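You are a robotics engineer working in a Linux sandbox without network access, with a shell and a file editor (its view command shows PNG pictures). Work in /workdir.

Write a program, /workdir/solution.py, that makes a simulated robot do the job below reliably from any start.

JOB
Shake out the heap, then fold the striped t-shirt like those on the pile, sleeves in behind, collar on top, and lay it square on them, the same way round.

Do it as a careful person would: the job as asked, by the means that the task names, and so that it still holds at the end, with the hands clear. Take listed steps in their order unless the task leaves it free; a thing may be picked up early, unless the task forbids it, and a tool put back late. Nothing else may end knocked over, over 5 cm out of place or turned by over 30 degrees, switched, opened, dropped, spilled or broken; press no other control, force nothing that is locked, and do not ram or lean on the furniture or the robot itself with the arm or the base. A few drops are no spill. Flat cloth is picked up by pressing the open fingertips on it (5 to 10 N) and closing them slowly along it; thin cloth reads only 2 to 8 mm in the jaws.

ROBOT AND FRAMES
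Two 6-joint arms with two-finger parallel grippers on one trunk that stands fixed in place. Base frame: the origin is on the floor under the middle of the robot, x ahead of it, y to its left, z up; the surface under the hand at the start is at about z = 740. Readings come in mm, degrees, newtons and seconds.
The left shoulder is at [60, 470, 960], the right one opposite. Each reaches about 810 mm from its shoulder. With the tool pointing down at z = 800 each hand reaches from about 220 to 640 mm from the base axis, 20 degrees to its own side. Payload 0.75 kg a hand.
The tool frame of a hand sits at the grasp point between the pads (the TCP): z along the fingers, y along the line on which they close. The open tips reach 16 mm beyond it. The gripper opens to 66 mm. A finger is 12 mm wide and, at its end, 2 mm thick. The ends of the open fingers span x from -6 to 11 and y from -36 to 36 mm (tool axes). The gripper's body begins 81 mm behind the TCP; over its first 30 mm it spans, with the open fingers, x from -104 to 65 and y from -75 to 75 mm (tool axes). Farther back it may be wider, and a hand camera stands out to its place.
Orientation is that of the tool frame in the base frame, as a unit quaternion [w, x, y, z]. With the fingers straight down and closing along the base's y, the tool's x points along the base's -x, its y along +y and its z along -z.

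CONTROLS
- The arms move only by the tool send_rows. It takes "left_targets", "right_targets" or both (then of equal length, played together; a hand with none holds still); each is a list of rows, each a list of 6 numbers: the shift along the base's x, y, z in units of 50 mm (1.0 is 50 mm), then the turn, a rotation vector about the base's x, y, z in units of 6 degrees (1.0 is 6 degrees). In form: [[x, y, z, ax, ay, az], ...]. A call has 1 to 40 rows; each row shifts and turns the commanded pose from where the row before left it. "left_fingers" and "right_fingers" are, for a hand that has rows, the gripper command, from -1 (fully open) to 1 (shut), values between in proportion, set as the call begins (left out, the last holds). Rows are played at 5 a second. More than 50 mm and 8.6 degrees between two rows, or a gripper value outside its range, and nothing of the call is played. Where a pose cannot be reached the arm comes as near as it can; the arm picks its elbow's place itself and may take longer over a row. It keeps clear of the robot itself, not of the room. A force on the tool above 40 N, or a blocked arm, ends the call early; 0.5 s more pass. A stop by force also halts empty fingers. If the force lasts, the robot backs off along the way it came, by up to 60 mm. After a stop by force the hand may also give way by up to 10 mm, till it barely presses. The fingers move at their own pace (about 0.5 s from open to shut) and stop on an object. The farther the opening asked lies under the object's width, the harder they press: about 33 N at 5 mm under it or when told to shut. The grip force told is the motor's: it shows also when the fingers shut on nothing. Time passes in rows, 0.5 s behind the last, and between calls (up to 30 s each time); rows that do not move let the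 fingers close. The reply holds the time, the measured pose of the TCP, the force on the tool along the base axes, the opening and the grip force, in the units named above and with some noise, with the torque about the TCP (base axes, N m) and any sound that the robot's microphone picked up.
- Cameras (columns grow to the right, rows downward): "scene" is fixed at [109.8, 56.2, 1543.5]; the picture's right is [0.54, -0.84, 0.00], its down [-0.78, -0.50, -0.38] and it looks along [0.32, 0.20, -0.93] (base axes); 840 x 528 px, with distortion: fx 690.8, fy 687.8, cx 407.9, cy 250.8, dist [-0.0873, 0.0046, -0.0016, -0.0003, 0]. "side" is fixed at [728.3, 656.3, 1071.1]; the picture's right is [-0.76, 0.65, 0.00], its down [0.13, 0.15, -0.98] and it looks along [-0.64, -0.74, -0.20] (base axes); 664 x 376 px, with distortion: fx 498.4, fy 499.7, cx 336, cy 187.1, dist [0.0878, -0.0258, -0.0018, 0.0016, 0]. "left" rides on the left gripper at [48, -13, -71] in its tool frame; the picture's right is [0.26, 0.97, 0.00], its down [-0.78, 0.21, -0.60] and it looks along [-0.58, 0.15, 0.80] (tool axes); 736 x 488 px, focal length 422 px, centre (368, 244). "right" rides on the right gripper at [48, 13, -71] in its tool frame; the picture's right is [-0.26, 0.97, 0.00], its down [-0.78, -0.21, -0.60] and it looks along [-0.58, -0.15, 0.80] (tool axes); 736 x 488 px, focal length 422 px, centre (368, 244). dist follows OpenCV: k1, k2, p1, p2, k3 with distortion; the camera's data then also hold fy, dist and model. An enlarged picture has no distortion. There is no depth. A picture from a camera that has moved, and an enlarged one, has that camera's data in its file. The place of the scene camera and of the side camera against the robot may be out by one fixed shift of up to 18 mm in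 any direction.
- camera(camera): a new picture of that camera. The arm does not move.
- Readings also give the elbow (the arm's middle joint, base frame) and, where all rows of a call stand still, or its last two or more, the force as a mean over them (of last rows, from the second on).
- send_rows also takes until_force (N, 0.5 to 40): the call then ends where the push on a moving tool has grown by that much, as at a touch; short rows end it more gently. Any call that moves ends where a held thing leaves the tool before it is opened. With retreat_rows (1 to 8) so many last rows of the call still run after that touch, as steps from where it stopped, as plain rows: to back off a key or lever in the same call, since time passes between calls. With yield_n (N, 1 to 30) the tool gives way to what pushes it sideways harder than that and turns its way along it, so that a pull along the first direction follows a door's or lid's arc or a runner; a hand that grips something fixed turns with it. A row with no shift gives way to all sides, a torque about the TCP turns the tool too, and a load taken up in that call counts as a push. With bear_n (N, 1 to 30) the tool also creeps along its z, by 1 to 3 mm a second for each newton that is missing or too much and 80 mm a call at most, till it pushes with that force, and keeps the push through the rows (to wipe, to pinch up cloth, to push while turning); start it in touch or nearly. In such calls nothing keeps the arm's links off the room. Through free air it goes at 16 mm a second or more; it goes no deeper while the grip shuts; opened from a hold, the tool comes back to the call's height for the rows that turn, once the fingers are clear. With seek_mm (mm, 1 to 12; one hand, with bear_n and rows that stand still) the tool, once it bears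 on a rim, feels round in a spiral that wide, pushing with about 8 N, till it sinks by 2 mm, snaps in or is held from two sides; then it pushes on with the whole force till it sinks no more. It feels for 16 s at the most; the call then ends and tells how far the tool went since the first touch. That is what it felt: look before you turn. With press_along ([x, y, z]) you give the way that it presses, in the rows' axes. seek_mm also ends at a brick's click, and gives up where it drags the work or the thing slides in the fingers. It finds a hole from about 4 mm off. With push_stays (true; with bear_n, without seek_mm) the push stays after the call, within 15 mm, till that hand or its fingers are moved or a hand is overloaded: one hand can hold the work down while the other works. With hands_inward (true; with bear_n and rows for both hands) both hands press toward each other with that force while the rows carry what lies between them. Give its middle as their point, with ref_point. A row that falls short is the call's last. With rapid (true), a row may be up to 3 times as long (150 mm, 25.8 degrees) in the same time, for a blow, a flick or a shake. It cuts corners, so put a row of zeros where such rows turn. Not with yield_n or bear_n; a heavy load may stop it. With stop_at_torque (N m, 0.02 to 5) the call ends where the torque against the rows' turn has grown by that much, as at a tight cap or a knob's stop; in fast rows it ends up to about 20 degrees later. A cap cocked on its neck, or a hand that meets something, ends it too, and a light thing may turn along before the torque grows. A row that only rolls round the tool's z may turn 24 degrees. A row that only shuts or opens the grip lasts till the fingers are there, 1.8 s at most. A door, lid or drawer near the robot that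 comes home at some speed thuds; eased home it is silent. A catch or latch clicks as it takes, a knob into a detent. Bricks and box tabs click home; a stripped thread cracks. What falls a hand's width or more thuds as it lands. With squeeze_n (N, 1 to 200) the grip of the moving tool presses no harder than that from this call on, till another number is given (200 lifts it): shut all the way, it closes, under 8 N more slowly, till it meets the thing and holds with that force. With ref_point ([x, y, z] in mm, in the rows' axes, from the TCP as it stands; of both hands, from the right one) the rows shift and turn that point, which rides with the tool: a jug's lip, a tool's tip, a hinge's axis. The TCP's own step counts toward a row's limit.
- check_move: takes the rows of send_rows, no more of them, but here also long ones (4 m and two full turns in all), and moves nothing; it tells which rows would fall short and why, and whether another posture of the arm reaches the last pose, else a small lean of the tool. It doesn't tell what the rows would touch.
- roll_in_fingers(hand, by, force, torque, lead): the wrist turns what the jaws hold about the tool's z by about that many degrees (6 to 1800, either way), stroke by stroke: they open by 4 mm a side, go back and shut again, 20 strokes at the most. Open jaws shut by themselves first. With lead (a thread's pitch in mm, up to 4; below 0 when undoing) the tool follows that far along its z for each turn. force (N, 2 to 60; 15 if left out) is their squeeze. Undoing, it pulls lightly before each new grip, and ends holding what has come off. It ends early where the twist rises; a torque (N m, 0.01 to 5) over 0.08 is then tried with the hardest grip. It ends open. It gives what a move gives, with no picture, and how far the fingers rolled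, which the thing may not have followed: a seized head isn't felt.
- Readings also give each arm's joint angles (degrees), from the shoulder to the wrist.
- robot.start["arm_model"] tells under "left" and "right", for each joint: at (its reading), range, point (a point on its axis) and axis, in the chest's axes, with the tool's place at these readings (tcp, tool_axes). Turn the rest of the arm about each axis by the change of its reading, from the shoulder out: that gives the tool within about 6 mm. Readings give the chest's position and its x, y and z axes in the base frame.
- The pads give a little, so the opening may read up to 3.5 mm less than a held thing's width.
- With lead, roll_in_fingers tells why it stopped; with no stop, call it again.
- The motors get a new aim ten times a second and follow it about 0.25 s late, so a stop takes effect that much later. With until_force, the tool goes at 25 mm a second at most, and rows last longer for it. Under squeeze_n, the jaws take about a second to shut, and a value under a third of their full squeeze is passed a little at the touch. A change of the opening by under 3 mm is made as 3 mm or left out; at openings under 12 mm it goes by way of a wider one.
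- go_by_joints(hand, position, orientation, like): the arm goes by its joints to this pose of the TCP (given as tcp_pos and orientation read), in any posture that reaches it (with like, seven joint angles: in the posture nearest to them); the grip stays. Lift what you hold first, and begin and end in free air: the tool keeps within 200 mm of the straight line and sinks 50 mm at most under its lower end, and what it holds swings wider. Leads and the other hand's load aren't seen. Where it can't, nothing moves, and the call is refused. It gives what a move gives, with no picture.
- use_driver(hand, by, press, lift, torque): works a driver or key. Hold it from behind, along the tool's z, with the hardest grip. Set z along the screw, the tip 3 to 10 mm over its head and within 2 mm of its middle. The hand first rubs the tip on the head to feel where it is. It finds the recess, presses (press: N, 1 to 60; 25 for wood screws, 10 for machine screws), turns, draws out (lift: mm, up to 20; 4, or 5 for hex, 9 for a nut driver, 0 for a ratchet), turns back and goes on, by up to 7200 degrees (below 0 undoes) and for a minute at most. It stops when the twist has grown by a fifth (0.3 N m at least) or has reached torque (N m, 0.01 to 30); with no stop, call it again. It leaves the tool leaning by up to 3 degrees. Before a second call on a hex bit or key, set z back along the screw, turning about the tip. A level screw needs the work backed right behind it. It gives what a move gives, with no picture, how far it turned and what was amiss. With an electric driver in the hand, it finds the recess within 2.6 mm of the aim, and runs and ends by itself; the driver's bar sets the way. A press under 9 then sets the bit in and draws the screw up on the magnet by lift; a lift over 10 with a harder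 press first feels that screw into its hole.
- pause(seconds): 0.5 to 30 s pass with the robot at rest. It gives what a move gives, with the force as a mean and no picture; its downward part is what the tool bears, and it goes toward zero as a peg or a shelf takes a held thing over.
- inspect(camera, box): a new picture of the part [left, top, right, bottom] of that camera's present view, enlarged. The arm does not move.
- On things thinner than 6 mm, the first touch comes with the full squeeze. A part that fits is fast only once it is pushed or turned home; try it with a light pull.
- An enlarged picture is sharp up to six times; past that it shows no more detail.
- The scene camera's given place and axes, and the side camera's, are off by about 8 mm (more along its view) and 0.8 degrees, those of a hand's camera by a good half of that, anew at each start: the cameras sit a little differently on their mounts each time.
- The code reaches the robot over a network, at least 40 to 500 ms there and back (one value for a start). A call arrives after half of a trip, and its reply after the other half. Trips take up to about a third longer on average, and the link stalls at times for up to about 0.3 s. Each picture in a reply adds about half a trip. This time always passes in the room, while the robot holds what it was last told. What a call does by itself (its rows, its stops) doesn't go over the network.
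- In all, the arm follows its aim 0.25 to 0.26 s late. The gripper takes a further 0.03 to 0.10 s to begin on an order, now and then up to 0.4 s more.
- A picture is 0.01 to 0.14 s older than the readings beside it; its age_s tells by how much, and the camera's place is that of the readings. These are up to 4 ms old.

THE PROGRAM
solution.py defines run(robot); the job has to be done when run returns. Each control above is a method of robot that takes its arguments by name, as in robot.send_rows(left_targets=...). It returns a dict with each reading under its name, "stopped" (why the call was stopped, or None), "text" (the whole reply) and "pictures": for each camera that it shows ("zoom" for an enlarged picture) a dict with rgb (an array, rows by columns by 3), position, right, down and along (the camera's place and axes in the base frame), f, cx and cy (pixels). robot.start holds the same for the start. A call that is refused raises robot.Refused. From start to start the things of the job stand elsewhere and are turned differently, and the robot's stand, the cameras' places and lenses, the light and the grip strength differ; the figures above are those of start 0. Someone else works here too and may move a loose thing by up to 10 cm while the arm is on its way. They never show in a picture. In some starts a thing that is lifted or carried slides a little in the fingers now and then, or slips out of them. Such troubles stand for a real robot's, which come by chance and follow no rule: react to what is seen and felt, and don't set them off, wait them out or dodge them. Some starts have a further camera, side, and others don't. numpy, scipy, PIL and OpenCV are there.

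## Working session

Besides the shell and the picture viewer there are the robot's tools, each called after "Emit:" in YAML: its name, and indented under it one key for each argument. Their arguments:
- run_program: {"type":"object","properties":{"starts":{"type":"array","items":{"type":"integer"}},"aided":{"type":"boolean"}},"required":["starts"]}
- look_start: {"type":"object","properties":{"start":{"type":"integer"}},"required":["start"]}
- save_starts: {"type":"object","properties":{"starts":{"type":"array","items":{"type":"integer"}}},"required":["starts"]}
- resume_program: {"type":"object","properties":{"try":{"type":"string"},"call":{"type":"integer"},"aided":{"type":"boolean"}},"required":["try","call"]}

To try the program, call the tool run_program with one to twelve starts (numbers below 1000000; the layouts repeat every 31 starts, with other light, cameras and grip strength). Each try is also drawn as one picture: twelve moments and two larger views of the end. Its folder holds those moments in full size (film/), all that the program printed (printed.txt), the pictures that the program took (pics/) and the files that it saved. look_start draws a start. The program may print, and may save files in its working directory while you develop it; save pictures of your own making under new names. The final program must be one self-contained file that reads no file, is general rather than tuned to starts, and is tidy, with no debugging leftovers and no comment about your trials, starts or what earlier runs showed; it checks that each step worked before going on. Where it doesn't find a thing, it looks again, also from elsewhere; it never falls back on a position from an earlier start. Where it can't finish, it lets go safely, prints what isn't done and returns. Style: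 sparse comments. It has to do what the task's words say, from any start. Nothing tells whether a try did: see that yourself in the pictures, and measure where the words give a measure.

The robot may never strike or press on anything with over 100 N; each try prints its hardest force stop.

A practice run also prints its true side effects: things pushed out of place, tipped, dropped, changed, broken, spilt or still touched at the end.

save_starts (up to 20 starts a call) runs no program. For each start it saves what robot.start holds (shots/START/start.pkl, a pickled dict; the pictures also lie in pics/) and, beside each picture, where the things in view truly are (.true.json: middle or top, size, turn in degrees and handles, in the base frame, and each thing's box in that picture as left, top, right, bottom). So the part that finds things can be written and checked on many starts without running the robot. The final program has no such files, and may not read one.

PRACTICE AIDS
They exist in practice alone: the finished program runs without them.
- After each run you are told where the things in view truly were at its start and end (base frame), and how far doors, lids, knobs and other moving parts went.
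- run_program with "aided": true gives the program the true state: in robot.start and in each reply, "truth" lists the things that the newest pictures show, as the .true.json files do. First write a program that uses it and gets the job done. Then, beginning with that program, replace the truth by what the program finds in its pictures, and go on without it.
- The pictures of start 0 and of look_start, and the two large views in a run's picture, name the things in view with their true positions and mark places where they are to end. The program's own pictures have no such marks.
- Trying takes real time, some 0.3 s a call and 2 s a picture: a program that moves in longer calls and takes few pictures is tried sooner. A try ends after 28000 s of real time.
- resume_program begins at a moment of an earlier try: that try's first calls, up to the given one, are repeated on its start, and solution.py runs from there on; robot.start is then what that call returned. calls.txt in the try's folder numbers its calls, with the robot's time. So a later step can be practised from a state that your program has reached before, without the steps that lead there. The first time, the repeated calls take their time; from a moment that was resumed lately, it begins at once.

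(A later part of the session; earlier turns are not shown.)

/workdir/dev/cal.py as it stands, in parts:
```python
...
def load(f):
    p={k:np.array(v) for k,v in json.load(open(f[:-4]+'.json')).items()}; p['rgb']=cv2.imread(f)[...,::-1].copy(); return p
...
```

```bash
cd /workdir; cat dev/task.py
```

```text
PARK = {h: (np.array([330.0, 560.0 * SIDE[h], 1080.0]), tool()) for h in HANDS}
BOARD_SIDE = 113.5
SHIRT_LENGTH = 423.0
HOLDS = 1.3
V = dict(v0=86, v1=84, w=54, opening=54, s=228, touch=112, end=-96)  #D


def pair(frame, ahead, apart, up, yaw, lean, toward):
    """Mirrored poses of both hands about a frame's middle line; yaw and toward count inward."""
    return {h: (frame(ahead, apart * SIDE[h], up), tool(frame.angle - yaw * SIDE[h], lean, frame.angle - toward * SIDE[h]))
            for h in HANDS}


def reaches(hand, point, grip):
    return margin(hand, point, tool(*grip)) >= 10 and base_gap(point - UP * 7, tool(*grip)) > -3


def free_band(view):
    """The right and left limits of the free table between the shorts and the pile."""
    shorts = [SPOTS[part][:, 1].max() for part in blobs(view.green, 600)]
    pile = [SPOTS[part][:, 1].min() for part in blobs(view.red & (SPOTS[..., 1] > 0), 600)]
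    return max([y for y in shorts if y < 0], default=-400.0), min(pile, default=400.0)


class Job:
    def __init__(self, robot):
        self.robot, self.arms = robot, Arms(robot)
        self.shift = np.zeros(2)
        self.shirt = self.pile = self.pile_home = None
        self.stacked = False

    def attempt(self, step, *arguments, tries=3):
        for remaining in reversed(range(tries)):
            try:
                return step(*arguments)
            except Trouble as trouble:
                print(f"{step.__name__}: {trouble}")
                log('TROUBLE', step.__name__, trouble)  #D
                self.let_go()
                if not remaining:
                    raise

    def let_go(self):
        """Lay down whatever is held and park the hands."""
        arms = self.arms
        holding = [h for h in HANDS if HOLDS / 2 < arms.width(h) < 15 and arms.aim[h][0][2] > TABLE + 120]
        if holding:
            with suppress(Trouble):
                middle = np.mean([arms.aim[h][0] for h in holding], axis=0)
                arms.path([arms.shifted(holding, np.array(spot) - middle)
                           for spot in ((520, 0, max(middle[2], 1080)), (290, 0, TABLE + 35))])
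        with suppress(Trouble):
            arms.fingers(HANDS, 45)
        for h in HANDS:
            with suppress(Trouble):
                arms.move(arms.shifted([h], UP * max(0.0, 980 - arms.aim[h][0][2])))
        for h in HANDS:
            with suppress(Trouble):
                arms.move({h: PARK[h]})
            with suppress(Trouble):
                arms.settle(h, *PARK[h])

    def picture(self, camera):
        reply = self.robot.camera(camera=camera)
        self.arms.last = dict(self.arms.last, truth=reply.get("truth"))  #D
        return reply["pictures"][camera]

    def look(self, z=TABLE + 6):
        self.arms.move(PARK)
        return View(self.picture("scene"), z, self.shift)

    def look_closely(self, spots):
        """Find outermost points of the cloth with the hands' cameras; spots maps hand to (point, outward, yaw)."""
        poses = {}
        for h, (point, _, yaw) in spots.items():
            rot = within_reach(h, point + UP * 50, tool(yaw), need=35)
            poses[h] = (np.maximum(point - rot @ (-22, 0, 50), (222, -np.inf, 0)), rot)
        self.arms.path([{h: (tip + UP * 100, rot) for h, (tip, rot) in poses.items()}, poses], opening=JAW)
        found = {}
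        for h, (point, outward, _) in spots.items():
            view = View(self.picture(h), TABLE + 4)
            near = view.shirt & (np.linalg.norm(SPOTS - point[:2], axis=2) < 75)
            found[h] = extreme(SPOTS[view.largest(near, "shirt", 300)], outward)
            log('  peek', h, point, found[h] - point, view.shows(found[h] + unit(outward) * 12))  #D
        errors = np.array([found[h] - spots[h][0] for h in spots])
        if np.linalg.norm(errors, axis=1).max() > 55 or np.linalg.norm(errors[0] - errors[-1]) > 35:
            raise Trouble("the shirt is not where it was seen")
        return found

    def pinch(self, grips, middle, opening=40.0, hover=130.0):
        """Pinch up the cloth; grips maps hand to (point, (yaw, lean)). A miss is tried again nearer to its middle."""
        def at(up):
            return {h: (grips[h][0] + unit(middle - grips[h][0]) * 11 * misses + UP * up, tool(*grips[h][1])) for h in empty}

        empty = list(grips)
        log('  grips', grips)  #D
        for misses in range(3):
            self.arms.path([at(hover), at(11), dict(at(-7 - misses), step=10)], opening=min(JAW, opening + 8 * misses))
            self.arms.say('press')  #D
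            self.arms.fingers(empty, 0)
            self.arms.say('shut')  #D
            empty, hover = [h for h in empty if self.arms.width(h) < HOLDS], 30
            if not empty:
                return
            self.arms.move(self.arms.shifted(empty, UP * 30))
        raise Trouble("the fingers did not catch the cloth")

    def check_hold(self):
        if min(self.arms.width(h) for h in HANDS) < HOLDS / 2:
            raise Trouble("the cloth slipped from the fingers")

    def release(self, hands, opening):
        self.arms.fingers(hands, opening)
        self.arms.move(self.arms.shifted(hands, UP * 110))

    def shake(self, top, depth, times):
        top = {h: (tip, within_reach(h, tip, rot)) for h, (tip, rot) in top.items()}
        low = {h: (tip - UP * depth, rot) for h, (tip, rot) in top.items()}
        self.arms.path([low, low, top, top] * times, step=148, rapid=True)
        self.check_hold()

    def find_pile(self):
        """Find the pile's top with the scene camera or, where that sees too little of it, with the left hand's."""
        z = PILE_TOP + (18 if self.stacked else -5)

        def fit(view, share):
            tops = blobs(view.shirt if self.stacked else view.red, share * PILE[0] * PILE[1])
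            top = fit_top(view, tops[0], self.pile.angle if self.stacked else None) if tops else None
            t = truth(self.arms.last, 'red t'); log('  pile', share, top, t and (t['centre'], t['yaw'] + 90))  #D
            return top

        def from_hand(tip, share):
            self.arms.move({"left": (tip, tool(-90))}, opening=JAW)
            return fit(View(self.picture("left"), z), share)

        top = fit(self.look(z), 0.35)
        for y in (600.0, 700.0, 480.0, 360.0):
            top = top or from_hand(np.array([350.0, y, 1080.0]), 0.4)
        if not top:
            raise Trouble("the pile is not in sight")
        self.pile, self.pile_home = top, self.pile_home or top

    def push_board(self, travel, turn, drift):
        """One push of two fingertips on the board's side, which moves it left, round and ahead by so much."""
        start, side = self.pile, -np.sign(travel)

        def board(part):
            middle = Frame(start.origin, start.angle + turn * part / 2)
            return Frame(middle(drift * part, travel * part), start.angle + turn * part, PILE_TOP)

        def at(part, gap=0.0, up=0.0):
            frame = board(part)
            tip = on_table(frame(offset, side * (BOARD_SIDE + gap))) + UP * (up - 3)
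            return {"left": (tip, tool(frame.angle - 90 * side, 8 if self.stacked else 0))}

        offset = np.clip((115.0 ** 2 * np.radians(turn) + side * BOARD_SIDE * drift) / travel, -80, 80)
        offset += max(0.0, 270 - min(at(part, gap)["left"][0][0] for part in (0, 1) for gap in (0, 40)))
        log('  push', start, 'travel %.0f turn %.0f drift %.0f offset %.0f' % (travel, turn, drift, offset), '->', board(1))  #D
        self.arms.move({"left": (at(0, 40, 200)["left"][0], tool())}, opening=JAW)
        self.arms.path([at(0, 40, 140), at(0, 40, 20), dict(at(0, 40), step=10)])
        try:
            self.arms.path([at(part) for part in np.linspace(0, 1, 5)] + [at(1, -9)], step=15)
        except Trouble:
            self.pile = board(np.clip((self.arms.pose("left")[0] - at(0)["left"][0]) @ start.left / travel, 0, 1))
            raise
        self.arms.say('pushed')  #D
        self.pile = board(1)
        self.arms.path([at(1, 25, 10), at(1, 40, 150)])

    def move_pile(self, goal, slack):
        """Slide the pile on its board to within slack (mm, degrees) of a frame."""
        for _ in range(6):
            pile = self.pile
            turn = wrap(goal.angle - pile.angle)
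            drift, travel = Frame(pile.origin, pile.angle + turn / 2).local(goal.origin)
            if abs(travel) < slack[0] and abs(drift) < slack[0] + 8 and abs(turn) < slack[1]:
                return
            needed, detour = 3.3 * abs(turn), 3 * abs(drift) - abs(travel)
            if detour > 3 * slack[0]:
                turn, travel = turn / 2, max(travel, 0) + detour / 2
            elif abs(turn) > 8 and abs(travel) > needed + 40:
                if abs(pile.angle) > abs(goal.angle):
                    drift, travel = 0.0, np.sign(travel) * needed
                else:
                    via = Frame(goal.origin, goal.angle - turn / 2)(0, -np.sign(travel) * needed)
                    turn, (drift, travel) = 0.0, pile.local(via)
            elif abs(travel) < needed * 0.6 and abs(turn) >= slack[1]:
                turn, travel = turn / 2, needed / 2
            turn = np.clip(turn, -abs(travel) / 2.9, abs(travel) / 2.9)
            self.push_board(travel, turn, np.clip(drift, -0.33 * abs(travel), 0.33 * abs(travel)))
            if not self.stacked:
                self.find_pile()
        raise Trouble("the pile's board does not go where it is pushed")

    def make_room(self):
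        if free_band(self.look(PILE_TOP - 5))[1] < 245:
            self.find_pile()
            self.move_pile(Frame((self.pile.origin[0], max(385, self.pile.origin[1])), 0), (45, 25))

    def sleeve_ends(self):
        view = self.look(TABLE + 10)
        points = SPOTS[view.largest(view.shirt, "heap")]
        if len(points) * GRID ** 2 < 75000:
            ends = far_ends(points)
        else:
            ends = {h: extreme(points, np.array([0.4, SIDE[h]])) for h in HANDS}
        self.arms.say('heap'); log('  ends', ends, free_band(view), len(points) * 4)  #D
        return ends, on_table(points.mean(axis=0)), free_band(view)

    def hem_corners(self):
        view = self.look()
        points = SPOTS[view.largest(view.shirt, "shirt")]
        corners = {h: extreme(points, np.array([-1.0, SIDE[h]])) for h in HANDS}
        self.arms.say('first'); log('  corners', corners, len(points) * GRID ** 2, free_band(view))  #D
        if not 265 < np.linalg.norm(corners["left"] - corners["right"]) < 345:
            raise Trouble("the hem does not lie open")
        return corners, free_band(view)

    def shake_out(self):
        """Lift the heap by its sleeves, shake it and lay it down with the hem near."""
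        ends, middle, (right, left) = self.sleeve_ends()

        def grip(hand):
            inward = unit(middle - ends[hand])
            point = ends[hand] + inward * 26
            return point, level_grip(hand, point, heading(inward), 20, 60)

        if not reaches("right", *grip("right")):
            inward = unit(middle - ends["right"])
            point = ends["right"] + inward * 30
            self.pinch({"left": (point, level_grip("left", point, heading(inward) - 180, 0, 40))}, middle)
            pull = unit(on_table((430, -20)) - point) * 85
            self.arms.path([self.arms.shifted(["left"], UP * 30), self.arms.shifted(["left"], UP * 22 + pull)], step=25)
            self.release(["left"], 50)
            ends, middle, (right, left) = self.sleeve_ends()
        seen = self.look_closely({h: (ends[h], ends[h] - middle, grip(h)[1][0]) for h in HANDS})
        ends, middle = seen, middle + np.mean([seen[h] - ends[h] for h in HANDS], axis=0)
        self.pinch({h: grip(h) for h in HANDS}, middle, hover=55)
        lane = Frame((0, np.clip(0, right + 200, left - 290)), 0, 0)

        def hang(x, z, lean=25):
            return pair(lane, x, 205, z, 90, lean, 60)

        self.arms.path([self.arms.shifted(HANDS, UP * 100), hang(430, 1190)])
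        self.shake(hang(430, 1190), 140, 2)
        self.arms.path([hang(272, 1070), hang(272, 1010), hang(535, 772, 10)])
        self.arms.say('laid')  #D
        self.check_hold()
        self.release(HANDS, 50)
        self.hem_corners()

    def spread(self):
        """Lift the shirt by its hem, so that the collar falls free, and lay it out flat with the collar away."""
        guessed, (right, _) = self.hem_corners()
        corners = self.look_closely({h: (guessed[h], np.array([-1.0, SIDE[h], 0.0]), 0.0) for h in HANDS})
        self.shift += np.mean([corners[h] - guessed[h] for h in HANDS], axis=0)[:2]
        log('  shift', self.shift)  #D
        hem = Frame((corners["left"] + corners["right"]) / 2, heading(corners["left"] - corners["right"]) - 90)
        spots = {h: corners[h] + hem.ahead * max(12, 240 - corners[h][0]) - hem.left * SIDE[h] * 21 for h in HANDS}
        self.pinch({h: (spots[h], level_grip(h, spots[h], hem.angle)) for h in HANDS}, hem(130), hover=55)
        lane = Frame((0, np.clip(right + 165, 0, 15)), 0, 0)

        def hang(x, z, lean=30):
            return pair(lane, x, 132, z, 15, lean, 30)

        self.arms.path([self.arms.shifted(HANDS, np.array([30.0, 0.0, 70.0])), hang(330, 900, 15), hang(450, 1260)])
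        self.shake(hang(450, 1260), 100, 1)
        self.arms.move(hang(645, 1230))
        self.arms.wait(HANDS, 2)
        self.arms.path([hang(645, 1160), hang(280, 800, 10), hang(234, 762, 0)])
        self.arms.say('laid')  #D
        self.check_hold()
        self.release(HANDS, 35)
        self.shirt, length, points = self.outline()
        self.arms.say('second')  #D
        widths = edges(points, self.shirt, [-350, -300, -250, -200]) @ (1, -1)
        if length < SHIRT_LENGTH - 25 or np.sum(widths > 295) < 2:
            raise Trouble("the shirt does not lie flat")

    def outline(self, length=SHIRT_LENGTH):
        """The shirt's frame, at the collar's end of its middle line, its length and its outline."""
        view = self.look()
        points = SPOTS[view.largest(view.shirt, "shirt")]
        hem, end = np.percentile(points[:, 0], [1.5, 99.9]) + (-6, 2)
        stations = np.arange(hem + 30, end - 25, 8)
        sides = edges(points, Frame((0, 0), 0), stations)
        seen = [view.shows(np.array([x, left + 12])) and view.shows(np.array([x, right - 12]))
                for x, (left, right) in zip(stations, sides)]
        if sum(seen) < 12:
            raise Trouble("the shirt's sides are not in sight")
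        line = np.polyfit(stations[seen], sides[seen].mean(axis=1), 1)
        last = stations[seen].max()
        if not all(view.shows(np.array([end + 12, np.polyval(line, last) + y])) for y in (-60, 60)):
            end = max(end, hem + length)
        frame = Frame((end, np.polyval(line, (last + end) / 2)), np.degrees(np.arctan(line[0])))
        log('  outline', frame, 'hem', hem, 'last', last, *edges(points, frame, [-390, -300, -205, -120, -50]).T)  #D
        return frame, end - hem, points

    def fold_side(self, hand):
        """Lift one side along the line of its fold and lower it so that the edge and sleeve slide in beneath."""
        shirt, side, other = self.shirt, SIDE[hand], HANDS[hand == "left"]
        spots = {hand: shirt(min(-41, 602 - shirt.origin[0]), V['v1'] * side),
                 other: shirt(max(-381, 264 - shirt.origin[0]), V['v0'] * side)}
        grips = {h: level_grip(h, spots[h], shirt.angle) for h in HANDS}
        self.pinch({h: (spots[h], grips[h]) for h in HANDS}, shirt(-210, 80 * side), opening=34)
        lifted = {h: tool(*grips[h]) for h in HANDS}
        lowered = {h: leaned(tool(grips[h][0], min(grips[h][1], 0)), 22, shirt.angle - 90 * side) for h in HANDS}
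        course = ((60, 70, lifted), (145, 140, lifted), (125, 105, lowered), (55, 42, lowered), (8, 18, lowered))
        self.arms.path([{h: (np.minimum(spots[h] - shirt.left * side * inward + UP * up, (610 - up / 5, np.inf, np.inf)), rots[h]) for h in HANDS}
                        for inward, up, rots in course], step=30)
        self.arms.say('under')  #D
        self.check_hold()
        self.release(HANDS, 22)
        view = self.look()
        wide = shirt.local(SPOTS[view.largest(view.shirt, "shirt")])[:, 1] * side
        self.arms.say('half'); log('  wide', wide.max())  #D
        if wide.max() > 120:
            raise Trouble(f"the {hand} side is not folded in")

    def fetch_pile(self):
        """Bring the pile beside the folded strip, where both hands reach it."""
        points = self.outline()[2]
        self.arms.say('strip')  #D
        self.find_pile()
        beside = points[points[:, 0] < 490, 1].max() + 126
        self.move_pile(Frame((min(self.pile.origin[0], 350), beside), 0), (17, 11))

    def stack(self):
        """Lift the strip by its middle and lay it on the pile, hem half first."""
        shirt, length, points = self.outline()
        middle = Frame(shirt(-V['s'], edges(points, shirt, [-248, -228, -208]).mean()), shirt.angle)
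        apart = V['w']
        self.pinch({"left": (middle(0, apart), (middle.angle + 90, -5)),
                    "right": (middle(0, -apart), (middle.angle - 90, -28))}, middle(), opening=V['opening'])

        def hang(frame, ahead, up, lean=30):
            return pair(frame, ahead, apart + 2, up, -80, lean, 80)

        self.arms.path([hang(middle, 40, 90, 14), hang(middle, 50, 325)], step=35)
        self.arms.say('up')  #D
        self.check_hold()
        self.arms.move(hang(self.pile, V['touch'], 255), step=35)
        try: self.arms.say('over'); self.picture('side')  #D
        except self.robot.Refused: pass  #D
        self.arms.path([hang(self.pile, *spot) for spot in ((V['touch'], 200), (0, 85), (V['end'], 22))], step=35)
        self.arms.say('placed')  #D
        self.check_hold()
        self.release(HANDS, 26)
        self.stacked = True

    def check_bundle(self):
        view = self.look(PILE_TOP + 15)
        points = SPOTS[view.largest(view.shirt, "folded shirt")]
        local = self.pile.local(points)
        low, high = local.min(axis=0) - 1, local.max(axis=0) + 1
        self.arms.say('bundle')  #D
        try: self.picture('side')  #D
        except self.robot.Refused: pass  #D
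        log('BUNDLE', self.pile, 'x', low[0].round(), high[0].round(), 'y', low[1].round(), high[1].round(), 'fill %.2f' % (len(points) * 4 / np.prod(high - low)), *edges(points, self.pile, [-90, -45, 0, 45, 80]).T)  #D
        return max(abs(high - np.divide(PILE, 2)).max(), abs(low + np.divide(PILE, 2)).max(), abs(high - low - PILE).max()) < 25

    def put_pile_back(self):
        if self.pile_home:
            self.move_pile(self.pile_home, (15, 10))
            self.find_pile()
            self.move_pile(self.pile_home, (35, 20))
            self.arms.move(PARK)
        self.arms.say('end')  #D


def run(robot):
    job = Job(robot)
    vary(robot)  #D
    try:
        job.attempt(job.make_room)
        job.attempt(job.shake_out)
        job.attempt(job.spread)
        for hand in HANDS:
            job.attempt(job.fold_side, hand)
        job.attempt(job.fetch_pile, tries=4)
        job.attempt(job.stack)
        if not job.attempt(job.check_bundle):
            print("Not done: the shirt is on the pile, but not square with its edges.")
    except Trouble as trouble:
        print(f"Not done: the shirt is not folded on the pile, as {trouble}.")
    except Exception:  #D
        import traceback; log(traceback.format_exc()); print('EXC', traceback.format_exc().split('\n')[-2])  #D
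    try:
        job.attempt(job.put_pile_back, tries=4)
    except Trouble as trouble:
        print(f"Not done: the pile is not back in its place, as {trouble}.")
```

```bash
cd /workdir; cat dev/e12.py; cat dev/var.py; cat dev/show2.py; cat dev/fake2.py
```

```text
def side(job, tag):
    job.arms.say(tag)
    try: job.picture('side')
    except job.robot.Refused: pass


def s1(job, yaw, lean, apart, squeeze):
    a = job.arms
    shirt, length, points = job.outline()
    M = Frame(shirt(-226, edges(points, shirt, [-246, -226, -206]).mean()), shirt.angle)
    grips = {"left": (M(0, apart), (M.angle + 90, -5)), "right": (M(0, -apart), (M.angle - 90, -28))}
    at = lambda up, hands=HANDS: {h: (grips[h][0] + UP * up, tool(*grips[h][1])) for h in hands}
    a.path([at(130), at(14), dict(at(-7), step=10)], opening=62); a.say('press')
    a.fingers(HANDS, 0); a.say('shut')
    thin = [h for h in HANDS if a.width(h) < 5.3]
    if thin:
        a.fingers(thin, 66); a.path([at(25, thin), at(10, thin), dict(at(-12, thin), step=10)]); a.say('press')
        a.fingers(thin, 0); a.say('shut')
    hang = lambda frame, ahead, up, ln=lean, yw=yaw, w=apart + 2 - squeeze: pair(frame, ahead, w, up, yw, ln, 80)
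    a.path([hang(M, 30, 70, 20, -90, apart), hang(M, 50, 325)], step=35); a.say('up')
    P = job.pile
    a.move(hang(P, 108, 255), step=35); side(job, 'over')
    a.path([hang(P, 108, 205), hang(P, 0, 88), hang(P, -60, 45, min(lean, 36), -95, apart), hang(P, -98, 22, 30, -85, apart + 3)], step=35); a.say('placed')
    job.release(HANDS, 26); job.stacked = True


def measure(job, tag):
    view = job.look(PILE_TOP + 18)
    points = SPOTS[view.largest(view.shirt, "folded shirt")]
    local = job.pile.local(points)
    low, high = local.min(axis=0) - 1, local.max(axis=0) + 1
    side(job, tag)
    log('BUNDLE', tag, 'x', low[0].round(), high[0].round(), 'y', low[1].round(), high[1].round(), 'fill %.2f' % (len(points) * 4 / np.prod(high - low)), *edges(points, job.pile, [-90, -45, 0, 45, 75]).T)


def reroll(job, k, size, press, ahead):
    a, P = job.arms, job.pile
    spot = P(ahead, 79 * k)
    up, low = tool(P.angle), leaned(tool(P.angle), 22, P.angle - 90 * k)
    at = lambda i, z, b=0, r=up: {'left': (spot - P.left * k * i + UP * z - P.ahead * b, r)}
    a.path([at(0, 130), at(0, 26), dict(at(0, press), step=10)], opening=26); a.say('press')
    a.fingers(['left'], 0); a.say('shut')
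    course = {'s': ((25, 45, 0, up), (72, 92, 25, up), (64, 72, 18, low), (26, 42, 5, low), (0, 24, 0, low)),
              'l': ((35, 60, 5, up), (108, 128, 55, up), (95, 100, 42, low), (40, 50, 10, low), (0, 24, 0, low))}[size]
    a.path([at(*c) for c in course], step=25); a.say('rolled')
    job.release(['left'], 22)


def run(robot):
    job = Job(robot)
    t = truth(robot.start, 'striped'); lay = int(np.linalg.norm(HEAPS - t['centre'][:2], axis=1).argmin()) if t else 0
    S, R = BY.get(lay, BY[2]); log('variant', S, R); V.update(v0=80, v1=82)
    try:
        job.attempt(job.shake_out); job.attempt(job.spread)
        for hand in HANDS: job.attempt(job.fold_side, hand)
        job.attempt(job.fetch_pile)
        s1(job, *S); measure(job, 'bundle')
        reroll(job, 1, *R); measure(job, 'rolled1')
        reroll(job, -1, *R); measure(job, 'rolled2')
    except Exception:
        import traceback; log(traceback.format_exc()); print('EXC', traceback.format_exc().split('\n')[-2][:90])
A, B, C = (-80, 30, 54, 0), (-110, 45, 54, 8), (-105, 32, 54, 0)
BY = {2: (A, ('s', 3, 55)), 5: (B, ('s', 3, 55)), 8: (C, ('s', 3, 55)), 6: (A, ('l', 3, 55)), 10: (B, ('l', 3, 55)), 13: (C, ('l', 3, 55)),
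      9: (A, ('s', 8, 40)), 17: (B, ('s', 8, 40)), 20: (C, ('s', 8, 40)), 28: (A, ('l', 8, 40)), 21: (B, ('l', 8, 40)), 22: (C, ('l', 8, 40))}
HEAPS = np.array([[434, 156], [457, -31], [472, 54], [446, -142], [432, 158], [445, -12], [483, -6], [498, -81], [454, 79], [412, 65], [376, 78], [429, 143], [440, -25], [441, 90], [441, 166], [468, 139], [444, 115], [416, -12], [482, 136], [460, 116], [371, 9], [421, -4], [437, 51], [480, 105], [503, -156], [442, -118], [454, 227], [453, 12], [456, -15], [475, -154], [431, 184]])
def vary(robot):  #D
    g = np.random.default_rng(int(robot.start['pictures']['scene']['rgb'][::7, ::7].sum()))  #D
    V.update({k: g.choice(c).item() for k, c in dict(v0=[76, 85], v1=[68, 78], s=[222, 232], opening=[44, 58], touch=[100, 120]).items()}); log('variant', V)  #D
"""show2.py run starts tags: scene picture nearest before each log tag, rectified and shift-corrected via calls order."""
import sys,glob,json,cv2,numpy as np,os,re
run,starts,tags=sys.argv[1],sys.argv[2].split(','),sys.argv[3].split(','); per=int(sys.argv[4]) if len(sys.argv)>4 else 1; SC=float(os.environ.get('SC',0.42))
def proj(p,X):
    d=X-p['position']; x=d@p['right']/(d@p['along']); y=d@p['down']/(d@p['along'])
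    k=p.get('dist',np.zeros(5)); r2=x*x+y*y; f=1+k[0]*r2+k[1]*r2*r2
    return np.stack([(x*f+2*k[2]*x*y+k[3]*(r2+2*x*x))*p['f']+p['cx'],(y*f+k[2]*(r2+2*y*y)+2*k[3]*x*y)*p.get('fy',p['f'])+p['cy']],-1)
WIN={'heap':(260,-260,745),'first':(260,-260,745),'second':(230,-230,745),'half':(230,-230,745),'strip':(140,-140,750),'crossed':(150,-150,755),'moved':(150,-150,755),'again':(150,-150,755),'far':(150,-150,755),'over':(150,-150,755),'placed':(370,60,830),'bundle':(370,60,830),'rolled1':(370,60,830),'rolled2':(370,60,830),'end':(620,260,830)}
rows=[]
for s in starts:
    d=f'runs/{run}_start{s}'; calls=[l.split() for l in open(d+'/calls.txt') if re.match(r'\s*\d+ ',l)]; T=dict(zip([f for f in sorted(glob.glob(d+'/pics/*.png')) if '/000_' not in f],[float(c[1]) for c in calls if c[3]=='camera']))
    L=open(d+'/log.txt').read().split('\n'); ims=[]
    for tag in tags:
        tag,_,cam=tag.partition(':'); cam=cam or 'scene'; y0,y1,z=WIN[tag]; h=int(520*SC); w=int((y0-y1)*SC); x0,x1=690,170
        if z>800: w=int(h*(y0-y1)/350); x0,x1=530,180
        if z==755: w=int(h*300/370); x0,x1=580,210
        if cam!='scene': w=h
        ts=[float(re.search(r't=([\d.]+)',l).group(1)) for l in L if l.startswith(tag+' ')]
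        fs=[f for f in sorted(glob.glob(d+f'/pics/*_{cam}.png')) if ts and 0<=T.get(f,-9)-ts[-1]+.01<3]
        if not fs: ims.append(np.zeros((h,w,3),'u1')); continue
        f=fs[0]; im=cv2.imread(f); p={k:np.array(v) for k,v in json.load(open(f[:-4]+'.json')).items()}
        if cam=='scene':
            X,Y=np.meshgrid(np.linspace(x0,x1,h),np.linspace(y0,y1,w),indexing='ij'); uv=proj(p,np.stack([X,Y,X*0+z],-1)).astype('f4'); im=cv2.remap(im,uv[...,0],uv[...,1],cv2.INTER_AREA)
        else:
            hsv=cv2.cvtColor(im,cv2.COLOR_BGR2HSV); m=cv2.erode(((hsv[...,0]>85)&(hsv[...,0]<115)&(hsv[...,1]>60)&(hsv[...,2]>50)).astype('u1'),np.ones((3,3)))
            y,x=np.nonzero(m); im=cv2.resize(cv2.getRectSubPix(im,(260,260),(float(np.median(x)),float(np.median(y))) if len(x) else (300,200)),(w,h),interpolation=cv2.INTER_AREA)
        im=np.clip(im*(215/max(1,np.percentile(im,97))),0,255).astype('u1')
        if not ims: cv2.putText(im,s,(2,14),0,0.5,(0,0,0),3);cv2.putText(im,s,(2,14),0,0.5,(255,255,255),1)
        ims.append(im)
    rows.append(np.pad(np.hstack(ims),((0,2),(0,4),(0,0))))
while len(rows)%per: rows.append(rows[0]*0)
cv2.imwrite('view/m.jpg',np.vstack([np.hstack(rows[i:i+per]) for i in range(0,len(rows),per)]),[cv2.IMWRITE_JPEG_QUALITY,88])
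"""Kinematic dry run of the real task code with synthetic masks: reach, joint limits, gaps, push planning."""
import pickle, json, sys, glob, numpy as np, importlib.util, os, cv2
from scipy.spatial.transform import Rotation as Rot
os.chdir('/tmp')
spec=importlib.util.spec_from_file_location('sol','/workdir/solution.py'); sol=importlib.util.module_from_spec(spec); spec.loader.exec_module(sol)
F=sol.Frame; qm=lambda q:Rot.from_quat([q[1],q[2],q[3],q[0]]).as_matrix()
O=np.array([(65,15),(20,75),(-20,75),(-104,10),(-104,-10),(-20,-75),(20,-75),(65,-15)],float)
O=np.concatenate([O+(np.roll(O,-1,0)-O)*f for f in (0,1/3,2/3)])
BOX=np.array([[x,y,z] for z in (-81,-111) for x,y in O]+[[0,0,z] for z in (16,-30,-160,-200)])
def rolls(h,tip,R):
    w=tip-R[:,2]*215.7-sol.shoulder(h); out,d=np.hypot(*w[:2]),min(605,np.linalg.norm(w))
    t=np.arctan2(out,w[2])-np.arccos(np.clip((305.9**2+d*d-300**2)/(2*305.9*d),-1,1)); r=sol.unit([w[0],w[1],0])
    f=sol.unit(w-305.9*(np.sin(t)*r+np.cos(t)*sol.UP)); n=np.cross(sol.UP,r); a=sol.unit(np.cross(f,R[:,2]))
    ang=lambda u,v,ax:np.degrees(np.arctan2(np.cross(u,v)@ax,u@v))
    return ang(n,a,f),ang(a,R[:,1],R[:,2]),np.degrees(np.arccos(f@R[:,2]))
def poly(pts):
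    m=np.zeros(sol.SPOTS.shape[:2],'u1'); p=np.array(pts)[:,:2]; cv2.fillPoly(m,[np.stack([(p[:,1]+620)/2,(p[:,0]-176)/2],1).round().astype('i4')],1); return m>0
rect=lambda f,a,b:[f(a*i,b*j) for i,j in((1,1),(1,-1),(-1,-1),(-1,1))]
class W: pass
class FV(sol.View):
    def __init__(s,pic,z,shift=0):
        s.shirt=poly(W.shirt if W.shirt is not None else rect(W.pile,112,98)); s.red=poly(rect(W.pile,114,94))&~s.shirt; s.green=poly([(406,W.tip),(300,W.tip-150),(520,W.tip-150)])
        s.inside=s.known=np.ones_like(s.red); s.light=s.red*0.
sol.View=FV
class R:
    class Refused(Exception): pass
    def __init__(s,n):
        s.start=pickle.load(open(f'/workdir/shots/{n}/start.pkl','rb')); T={}
        for k in (n,n+31):
            for f in glob.glob(f'/workdir/shots/{k}/pics/*.true.json'):
                for t in json.load(open(f))['things']: T[t['name']]=t
        p=T.get('t-shirt board',dict(centre=[380,430],yaw=-90)); W.pile=W.home=F(p['centre'],p['yaw']+90); W.tip=max(c[1] for c in T['green shorts']['corners']) if 'green shorts' in T else -285
        s.start['truth']=list(T.values()); h=T['striped t-shirt']; c=np.array(h['centre']); A,B=[np.array(q)+sol.unit(q-c)*12 for q in h['own_corners'][2:]]; n_=np.cross(sol.UP,sol.unit(B-A))
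        W.shirt=[A,c+n_*85,B,c-n_*85]; s.st=dict(s.start); s.n=0; s.msgs=[]; s.pushes=0; s.rel=0; s.prev={}
    def camera(s,camera): return dict(pictures={camera:None})
    def go_by_joints(s,**k): return s.st
    def send_rows(s,**k):
        st=dict(s.st); s.n+=1
        P={h:(np.array(st[h+'_tcp_pos']),qm(st[h+'_orientation'])) for h in sol.HANDS}
        n=max(len(k.get(h+'_targets',[])) for h in sol.HANDS); assert n<=40
        bad={}
        def note(key,val,lim,*info):
            if val<lim and (key not in bad or val<bad[key][0]): bad[key]=(round(val),*info)
        for i in range(n):
            for h in sol.HANDS:
                rows=k.get(h+'_targets')
                if not rows: continue
                r=np.array(rows[i]); lim=3 if k.get('rapid') else 1; p,Rm=P[h]
                assert np.linalg.norm(r[:3])<=lim+1e-6 and np.linalg.norm(r[3:])*6<=8.6*lim,r
                p=p+r[:3]*50; Rm=Rot.from_rotvec(r[3:]*6,degrees=True).as_matrix()@Rm; P[h]=p,Rm; tip=p+Rm[:,2]*16; at=(h[0],*[int(v) for v in tip],'lean',round(np.degrees(np.arccos(min(1,-Rm[2,2])))))
                note('margin',sol.margin(h,tip,Rm),8,*at); note('plate',sol.base_gap(tip,Rm),-1,*at); B=p+BOX[:48]@Rm.T; note('low',B[:,2].min(),756,*at)
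                j5,j7,j6=rolls(h,tip,Rm); note('j7',175-abs(j7),6,*at); note('j5',120-abs(j5),0,*at); note('j6',j6,8,*at)
                if s.pushes==0 or not W.pushing:
                    L=abs(W.pile.local(B))-(115,95); note('pile',np.maximum(L.max(1),B[:,2]-811).min(),4,*at)
            A,B=[p+BOX@Rm.T for p,Rm in P.values()]; note('gap',np.linalg.norm(A[:,None]-B,axis=2).min(),26)
        if bad: s.msgs.append((s.n,[f.function for f in __import__('inspect').stack()[2:7] if f.function not in('path','move','run','<module>')],bad))
        for h,(p,Rm) in P.items():
            q=Rot.from_matrix(Rm).as_quat(); st[h+'_tcp_pos']=list(p); st[h+'_orientation']=[q[3],*q[:3]]
            if h+'_fingers' in k: st[h+'_gripper_width']=max(4,(1-k[h+'_fingers'])*33)
        st['t']+=n*0.2+0.6; s.st=st; return st
W.pushing=False
pb=sol.Job.push_board
def push(self,*a,**k):
    self.robot.pushes+=1; W.pushing=True; pb(self,*a,**k); f=self.pile; W.pushing=False; e=np.random.randn(3)*(3,3,2); W.pile=F(f.origin[:2]+e[:2],f.angle+e[2]); self.robot.track.append(W.pile)
sol.Job.push_board=push
rl=sol.Job.release
def release(self,hands,opening):
    y=np.mean([self.arms.aim[h][0][1] for h in hands]); who=sys._getframe(1).f_code.co_name
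    if who=='reroll': pass
    elif len(hands)==1: d=self.arms.aim[hands[0]][0]-W.shirt[0]; d[2]=0; W.shirt=[W.shirt[0]+d*1.3]+[p+d*.5 for p in W.shirt[1:]]
    elif who=='shake_out': W.shirt=[(250,y+155),(250,y-155),(480,y-160),(530,y-225),(530,y+225),(480,y+160)]
    elif who=='spread': W.y=y; W.sides={1:161,-1:161}; W.shirt=[(210,y+161),(210,y-161),(633,y-161),(633,y+161)]
    elif who=='fold_side': W.sides[1 if y>W.y else -1]=87; W.shirt=[(210,W.y+W.sides[1]),(210,W.y-W.sides[-1]),(633,W.y-W.sides[-1]),(633,W.y+W.sides[1])]
    elif who in('stack','s1'): W.shirt=None
    rl(self,hands,opening)
sol.Job.release=release
def wrapf(name,after):
    f=getattr(sol,name)
    def g(job,*a): f(job,*a); after(*a)
    setattr(sol,name,g)
def setp(x,y): W.shirt=rect(F((x,y),0),112,90)
if hasattr(sol,'peel'):
    wrapf('peel',lambda h,far,end,kind:setp(end+100,W.y)); wrapf('carry',lambda t,*a:setp(*t.origin[:2]))
if hasattr(sol,'s2'):
    wrapf('s2',lambda *a:setp(375,0)); wrapf('tuck',lambda *a:setp(360,0)); wrapf('carry',lambda G,s,t:setp(*t.origin[:2]))
    sn=sol.snap
    def snap(job,tag):
        if tag=='far': W.shirt=rect(F((520,0),0),170,90)
        sn(job,tag)
    sol.snap=snap
for n in (map(int,sys.argv[1:]) if sys.argv[1:] else range(31)):
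    r=R(n); r.track=[]; sol.run(r); print(n,'calls',r.n,'t',round(r.st['t']),W.home,r.track if len(sys.argv)>1 else (len(r.track),W.pile))
    for m in r.msgs: print('    ',*m)
```

```bash
cd /workdir; ls runs/023_start21 runs/023_start21/pics | head -80; cut -c1-220 runs/023_start21/log.txt | tail -75
```

```text
runs/023_start21:
calls.txt
film
film.png
log.txt
pics
printed.txt
solution.py

runs/023_start21/pics:
000_left.json
000_left.png
000_right.json
000_right.png
000_scene.json
000_scene.png
000_side.json
000_side.png
002_scene.json
002_scene.png
004_left.json
004_left.png
005_right.json
005_right.png
018_scene.json
018_scene.png
020_scene.json
020_scene.png
022_left.json
022_left.png
023_right.json
023_right.png
039_scene.json
039_scene.png
050_scene.json
050_scene.png
060_scene.json
060_scene.png
062_scene.json
062_scene.png
064_scene.json
064_scene.png
072_scene.json
072_scene.png
079_scene.json
079_scene.png
081_scene.json
081_scene.png
087_side.json
087_side.png
093_scene.json
093_scene.png
094_side.json
094_side.png
102_scene.json
102_scene.png
103_side.json
103_side.png
111_scene.json
111_scene.png
112_side.json
112_side.png
  shift [-1. -6.]
  grips {'left': (array([260.,  85., 740.]), (7.377968520060861, 0)), 'right': (array([ 293., -168.,  740.]), (7.377968520060861, 0))}
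press t=39.6 real=488 l:[257.  88. 740.] e[-4.  3.  7.] F[-3.  5. 10.] w39.8 r:[ 289. -168.  744.] e[-4.  0. 11.] F[-6. -5. 12.] w39.8
    hem [238.  99. 742.] [ 281. -178.  742.] slv [ 531. -241.  749.] [537. 201. 757.] neck [459. -19. 742.] 0.66 778.0
shut t=45.3 real=555 l:[258.  85. 741.] e[-3.  0.  8.] F[-4.  5.  9.] w4.5 r:[ 291. -165.  744.] e[-2.  3. 11.] F[-5. -6. 10.] w4.2
    hem [244.  82. 744.] [ 289. -167.  744.] slv [ 531. -241.  749.] [537. 201. 757.] neck [459. -19. 742.] 0.64 778.0
laid t=59.1 real=663 l:[233. 134. 766.] e[-1.  2.  4.] F[-4.  7.  1.] w4.2 r:[ 231. -132.  771.] e[-3.  0.  9.] F[-5. -9.  3.] w4.2
    hem [220. 135. 769.] [ 231. -133.  770.] slv [ 528. -167.  748.] [533. 166. 752.] neck [638.   8. 742.] 0.88 788.0
  outline (644,5 @-0.6) hem 216.0 last 614.0 [154. 159. 162. 195. 176.] [-150. -161. -158. -193. -168.]
second t=64.6 real=688 l:[ 330.  556. 1083.] e[-0. -4.  3.] F[-7. -4. -7.] w35.0 r:[ 328. -557. 1084.] e[-2.  3.  4.] F[-8.  3. -8.] w35.0
    hem [216. 155. 742.] [ 229. -144.  742.] slv [ 526. -167.  748.] [532. 166. 752.] neck [637.   8. 742.] 0.9 775.0
  grips {'left': (array([603.,  87., 740.]), (-25.598741626305106, 32)), 'right': (array([265.,  89., 740.]), (4.401258373694896, 8))}
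press t=70.8 real=709 l:[603.  88. 746.] e[ 0.  0. 13.] F[-14.  11.  13.] w32.2 r:[265.  91. 746.] e[ 0.  2. 13.] F[-1. -1. 10.] w32.2
    hem [216. 155. 742.] [ 229. -144.  742.] slv [ 526. -167.  748.] [534. 165. 752.] neck [638.   7. 742.] 0.91 775.0
shut t=76.5 real=817 l:[604.  87. 745.] e[ 1. -0. 12.] F[-10.   9.  11.] w3.8 r:[266.  91. 746.] e[ 1.  2. 13.] F[ 4. 12. 12.] w4.0
    hem [216. 146. 742.] [ 224. -128.  745.] slv [ 518. -167.  748.] [535. 164. 752.] neck [638.   7. 742.] 0.87 774.0
under t=81.4 real=890 l:[599.  79. 759.] e[-4. -1.  1.] F[ 1. -1.  4.] w3.5 r:[264.  79. 762.] e[-1. -2.  4.] F[-1. -6.  4.] w2.6
    hem [213.  26. 742.] [ 224. -139.  743.] slv [ 518. -167.  748.] [522.  61. 748.] neck [634.   6. 750.] 0.69 774.0
half t=88.0 real=929 l:[ 330.  559. 1073.] e[ 0. -1. -7.] F[ 2. -1. -7.] w21.6 r:[ 328. -558. 1086.] e[-2.  2.  6.] F[-10.   4.  -8.] w21.6
    hem [213.  26. 742.] [ 224. -139.  742.] slv [ 518. -167.  748.] [522.  61. 748.] neck [635.   7. 748.] 0.69 773.0
  wide 96.36336388142465
  grips {'left': (array([263., -71., 740.]), (-0.5987416263051044, 0)), 'right': (array([601., -77., 740.]), (29.401258373694894, 32))}
press t=93.3 real=942 l:[262. -66. 741.] e[-1.  5.  8.] F[-7. 18. 10.] w33.8 r:[601. -75. 750.] e[ 0.  1. 17.] F[-14. -12.  13.] w33.4
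    hem [213.  26. 742.] [ 224. -139.  743.] slv [ 518. -167.  748.] [522.  61. 748.] neck [635.   8. 750.] 0.69 774.0
shut t=99.0 real=1030 l:[262. -67. 740.] e[-1.  4.  7.] F[-5. 15.  7.] w1.4 r:[601. -73. 750.] e[ 0.  4. 17.] F[-10.  -7.  11.] w3.0
    hem [212.  21. 742.] [ 226. -137.  748.] slv [ 522. -167.  749.] [522.  61. 747.] neck [636.   5. 742.] 0.67 773.0
under t=103.5 real=1115 l:[262. -57. 759.] e[-1.  6.  1.] F[ 3. -8.  2.] w1.4 r:[597. -68. 759.] e[-4.  0.  1.] F[-8. -4.  1.] w1.9
    hem [211.  15. 742.] [213. -14. 742.] slv [516. -90. 748.] [518.  62. 746.] neck [625.   5. 749.] 0.48 774.0
half t=109.7 real=1147 l:[ 326.  559. 1083.] e[-4. -1.  3.] F[-8. -4. -9.] w22.4 r:[ 334. -557. 1077.] e[ 4.  3. -3.] F[ 1. -1. -7.] w21.9
    hem [211.  15. 742.] [213. -14. 742.] slv [516. -90. 749.] [518.  62. 746.] neck [625.   5. 749.] 0.49 769.0
  wide 104.29450458474966
  outline (630,10 @0.1) hem 210.0 last 600.0 [78. 86. 88. 86. 90.] [ -86.  -84.  -84. -108.  -84.]
strip t=111.0 real=1150 l:[ 326.  561. 1084.] e[-4.  1.  4.] F[-8. -4. -8.] w22.4 r:[ 333. -558. 1078.] e[ 3.  2. -2.] F[ 3. -0. -6.] w21.9
    hem [211.  15. 742.] [213. -14. 742.] slv [516. -90. 749.] [518.  62. 746.] neck [625.   5. 749.] 0.49 769.0
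  pile 0.35 (375,466 @-28.1) ([380.0, 468.0, 801.0], -30.0)
  push (375,466 @-28.1) travel -93 turn 28 drift 0 offset -70 -> (352,377 @-0.0)
pushed t=123.2 real=1168 l:[278. 483. 740.] e[-5.  2.  3.] F[ 8.  3. -5.] w65.8 r:[ 333. -559. 1081.] e[3. 1. 1.] F[ 5. -2. -1.] w21.9
    hem [211.  15. 742.] [213. -14. 742.] slv [516. -90. 749.] [518.  62. 746.] neck [625.   5. 749.] 0.49 769.0
  pile 0.35 (360,373 @-3.1) ([364.0, 369.0, 801.0], -1.0)
  push (360,373 @-3.1) travel -151 turn 3 drift -6 offset -1 -> (350,222 @0.0)
pushed t=137.9 real=1188 l:[345. 331. 742.] e[-5.  5.  5.] F[-8.  6.  5.] w65.8 r:[ 332. -559. 1083.] e[2. 1. 3.] F[ 4. -2. -0.] w21.9
    hem [211.  15. 742.] [213. -14. 742.] slv [516. -90. 749.] [518.  62. 746.] neck [625.   5. 749.] 0.49 769.0
  pile 0.35 (353,214 @7.9) None
  outline (630,9 @0.1) hem 210.0 last 600.0 [80. 86. 88. 86. 90.] [ -86.  -84.  -84. -108.  -84.]
press t=149.5 real=1219 l:[404.  68. 742.] e[-0.  4.  9.] F[-4.  5.  9.] w61.8 r:[404. -43. 750.] e[ 0.  1. 17.] F[-4. -6. 15.] w61.9
    hem [211.  15. 742.] [213. -14. 742.] slv [516. -90. 749.] [517.  62. 746.] neck [625.   5. 750.] 0.49 768.0
shut t=155.2 real=1372 l:[404.  67. 742.] e[-0.  3.  9.] F[-4.  5. 11.] w8.2 r:[404. -41. 749.] e[-0.  3. 16.] F[-7. -7. 13.] w6.7
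    hem [238.  22. 742.] [235. -13. 741.] slv [498. -94. 748.] [500.  66. 746.] neck [604.   8. 742.] 0.44 775.0
up t=158.1 real=1439 l:[ 454.   61. 1038.] e[  0.   3. -27.] F[ 1. -1. -7.] w7.7 r:[ 454.  -35. 1042.] e[  0.   3. -23.] F[ 1.  2. -8.] w6.6
    hem [431.  28. 886.] [458.   6. 870.] slv [460. -25. 891.] [456.  22. 918.] neck [525.  42. 850.] 0.12 1072.0
over t=160.4 real=1482 l:[ 456.  275. 1056.] e[  2.  -1. -10.] F[13. -4.  1.] w7.7 r:[ 466.  180. 1066.] e[-1. -1.  0.] F[-4. -4.  3.] w6.6
    hem [435. 237. 904.] [464. 224. 902.] slv [461. 194. 922.] [463. 242. 939.] neck [526. 239. 869.] 0.11 1091.0
placed t=164.6 real=1584 l:[247. 259. 833.] e[-1.  2.  0.] F[11. -7. -5.] w7.5 r:[267. 142. 826.] e[ 3. -2. -7.] F[ 7. 19. -0.] w6.9
    hem [360. 224. 821.] [379. 191. 816.] slv [387. 163. 820.] [358. 217. 831.] neck [455. 224. 813.] 0.25 857.0
bundle t=171.3 real=1650 l:[ 327.  557. 1081.] e[-3. -3.  1.] F[-8. -5. -9.] w25.4 r:[ 325. -555. 1087.] e[-5.  5.  7.] F[-10.   4.  -9.] w25.9
    hem [361. 223. 820.] [380. 192. 815.] slv [389. 163. 820.] [360. 217. 831.] neck [454. 223. 813.] 0.27 856.0
BUNDLE bundle x -129.0 107.0 y -93.0 94.0 fill 0.89 [89. 90. 94. 90. 86.] [-90. -88. -92. -90. -87.]
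press t=175.1 real=1663 l:[379. 299. 826.] e[-3.  2.  7.] F[ 1. -1.  6.] w25.4 r:[ 325. -557. 1087.] e[-5.  3.  7.] F[-5.  2. -4.] w25.9
    hem [361. 223. 820.] [380. 192. 815.] slv [389. 163. 820.] [360. 217. 831.] neck [454. 223. 813.] 0.27 856.0
shut t=176.2 real=1683 l:[379. 300. 824.] e[-3.  2.  5.] F[-3.  2.  4.] w2.6 r:[ 325. -557. 1087.] e[-5.  3.  7.] F[-4.  3. -2.] w25.9
    hem [361. 224. 820.] [380. 193. 815.] slv [390. 164. 820.] [361. 217. 831.] neck [456. 232. 813.] 0.28 856.0
rolled t=180.2 real=1801 l:[381. 298. 841.] e[-2.  1.  6.] F[ 2. -1.  6.] w2.4 r:[ 326. -557. 1087.] e[-4.  3.  7.] F[-2.  2. -1.] w25.9
    hem [363. 224. 820.] [380. 192. 815.] slv [390. 164. 820.] [362. 219. 830.] neck [431. 240. 813.] 0.26 859.0
rolled1 t=184.8 real=1833 l:[ 332.  559. 1074.] e[ 2. -1. -6.] F[ 1. -0. -6.] w22.4 r:[ 326. -557. 1087.] e[-4.  3.  7.] F[-2.  1. -0.] w25.9
    hem [363. 223. 820.] [380. 191. 815.] slv [389. 163. 820.] [362. 218. 830.] neck [432. 239. 813.] 0.26 859.0
BUNDLE rolled1 x -133.0 104.0 y -93.0 97.0 fill 0.83 [90. 93. 96. 92. 86.] [-88. -86. -92. -90. -79.]
press t=189.3 real=1847 l:[403. 143. 823.] e[-1.  2.  4.] F[ 2. -1.  6.] w26.4 r:[ 326. -558. 1087.] e[-4.  2.  7.] F[-2.  1. -1.] w25.9
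    hem [363. 223. 820.] [380. 191. 815.] slv [388. 163. 817.] [362. 218. 830.] neck [432. 239. 813.] 0.26 857.0
shut t=190.4 real=1866 l:[402. 144. 822.] e[-2.  3.  3.] F[ 3. -2.  5.] w1.9 r:[ 326. -558. 1087.] e[-4.  2.  7.] F[-2.  1. -1.] w25.9
    hem [363. 223. 820.] [380. 191. 815.] slv [388. 163. 818.] [362. 218. 830.] neck [433. 239. 813.] 0.26 857.0
rolled t=194.5 real=1927 l:[401. 149. 837.] e[-2.  8.  2.] F[-12.  14.   1.] w1.9 r:[ 327. -558. 1087.] e[-3.  2.  7.] F[-2.  1.  1.] w25.9
    hem [363. 223. 820.] [382. 194. 815.] slv [385. 160. 820.] [363. 218. 830.] neck [430. 230. 813.] 0.26 865.0
rolled2 t=199.8 real=1962 l:[ 330.  558. 1077.] e[-0. -2. -3.] F[-4. -2. -7.] w21.9 r:[ 327. -558. 1087.] e[-3.  2.  7.] F[-2.  1.  1.] w25.9
    hem [363. 223. 820.] [382. 194. 815.] slv [385. 160. 820.] [363. 218. 830.] neck [431. 231. 813.] 0.25 866.0
BUNDLE rolled2 x -134.0 99.0 y -89.0 96.0 fill 0.84 [91. 93. 96. 92. 82.] [-86. -85. -84. -81. -75.]
```

```bash
cd /workdir; python3 - <<'E'
import json,glob
for f in sorted(glob.glob('shots/21/pics/*scene*.true.json')):
    print(json.dumps(json.load(open(f)))[:3000])
E
SC=0.6 python3 dev/show2.py 023 5,10,17,21 strip,bundle,bundle:side 1
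```

```text
{"time_s": 0.0, "things": [{"name": "striped t-shirt", "centre": [421.0, -4.0, 772.0], "corners": [[315.0, 35.0, 744.0], [482.0, -116.0, 748.0], [524.0, -37.0, 742.0], [339.0, 86.0, 743.0]], "top_z": 851.0, "own_corners": [[343.0, -18.0, 741.0], [414.0, -2.0, 741.0], [481.0, -97.0, 741.0], [358.0, 66.0, 741.0]], "lies_open": 0.21, "neck": [507.0, -17.0, 745.0], "box": [383, 202, 565, 352]}, {"name": "yo-yo", "centre": [240.0, -320.0, 755.0], "size": [50.0, 50.0, 30.0], "yaw": 90.0, "tilt": 0, "foot_top_z": [740.0, 770.0], "box": [682, 462, 733, 510]}, {"name": "folded red t-shirt", "centre": [380.0, 468.0, 801.0], "size": [189.0, 229.0, 21.0], "yaw": -120.0, "tilt": 0, "foot_top_z": [790.0, 811.0], "box": [1, 113, 203, 291]}, {"name": "folded grey t-shirt", "centre": [379.0, 466.0, 780.0], "size": [189.0, 229.0, 21.0], "yaw": -120.0, "tilt": 0, "foot_top_z": [767.0, 792.0], "box": [61, 130, 208, 300]}, {"name": "green shorts", "centre": [423.0, -419.0, 768.0], "corners": [[306.0, -444.0, 748.0], [406.0, -535.0, 755.0], [543.0, -430.0, 756.0], [406.0, -285.0, 749.0]], "top_z": 839.0, "own_corners": [[377.0, -402.0, 741.0], [404.0, -511.0, 741.0], [454.0, -472.0, 743.0], [471.0, -435.0, 741.0]], "lies_open": 0.25, "neck": [543.0, -430.0, 756.0], "box": [689, 326, 861, 460]}, {"name": "folded yellow t-shirt", "centre": [382.0, 467.0, 759.0], "size": [189.0, 229.0, 21.0], "yaw": -121.0, "tilt": 0, "foot_top_z": [749.0, 770.0], "box": [78, 137, 212, 303]}, {"name": "t-shirt board", "centre": [382.0, 465.0, 744.0], "size": [215.0, 255.0, 9.0], "yaw": -120.0, "tilt": 0, "foot_top_z": [740.0, 749.0], "box": [0, 112, 245, 333]}, {"name": "whistle", "centre": [213.0, -441.0, 749.0], "size": [46.0, 18.0, 21.0], "yaw": -98.0, "tilt": 90, "foot_top_z": [740.0, 758.0], "box":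 [784, 522, 810, 532]}]}
```

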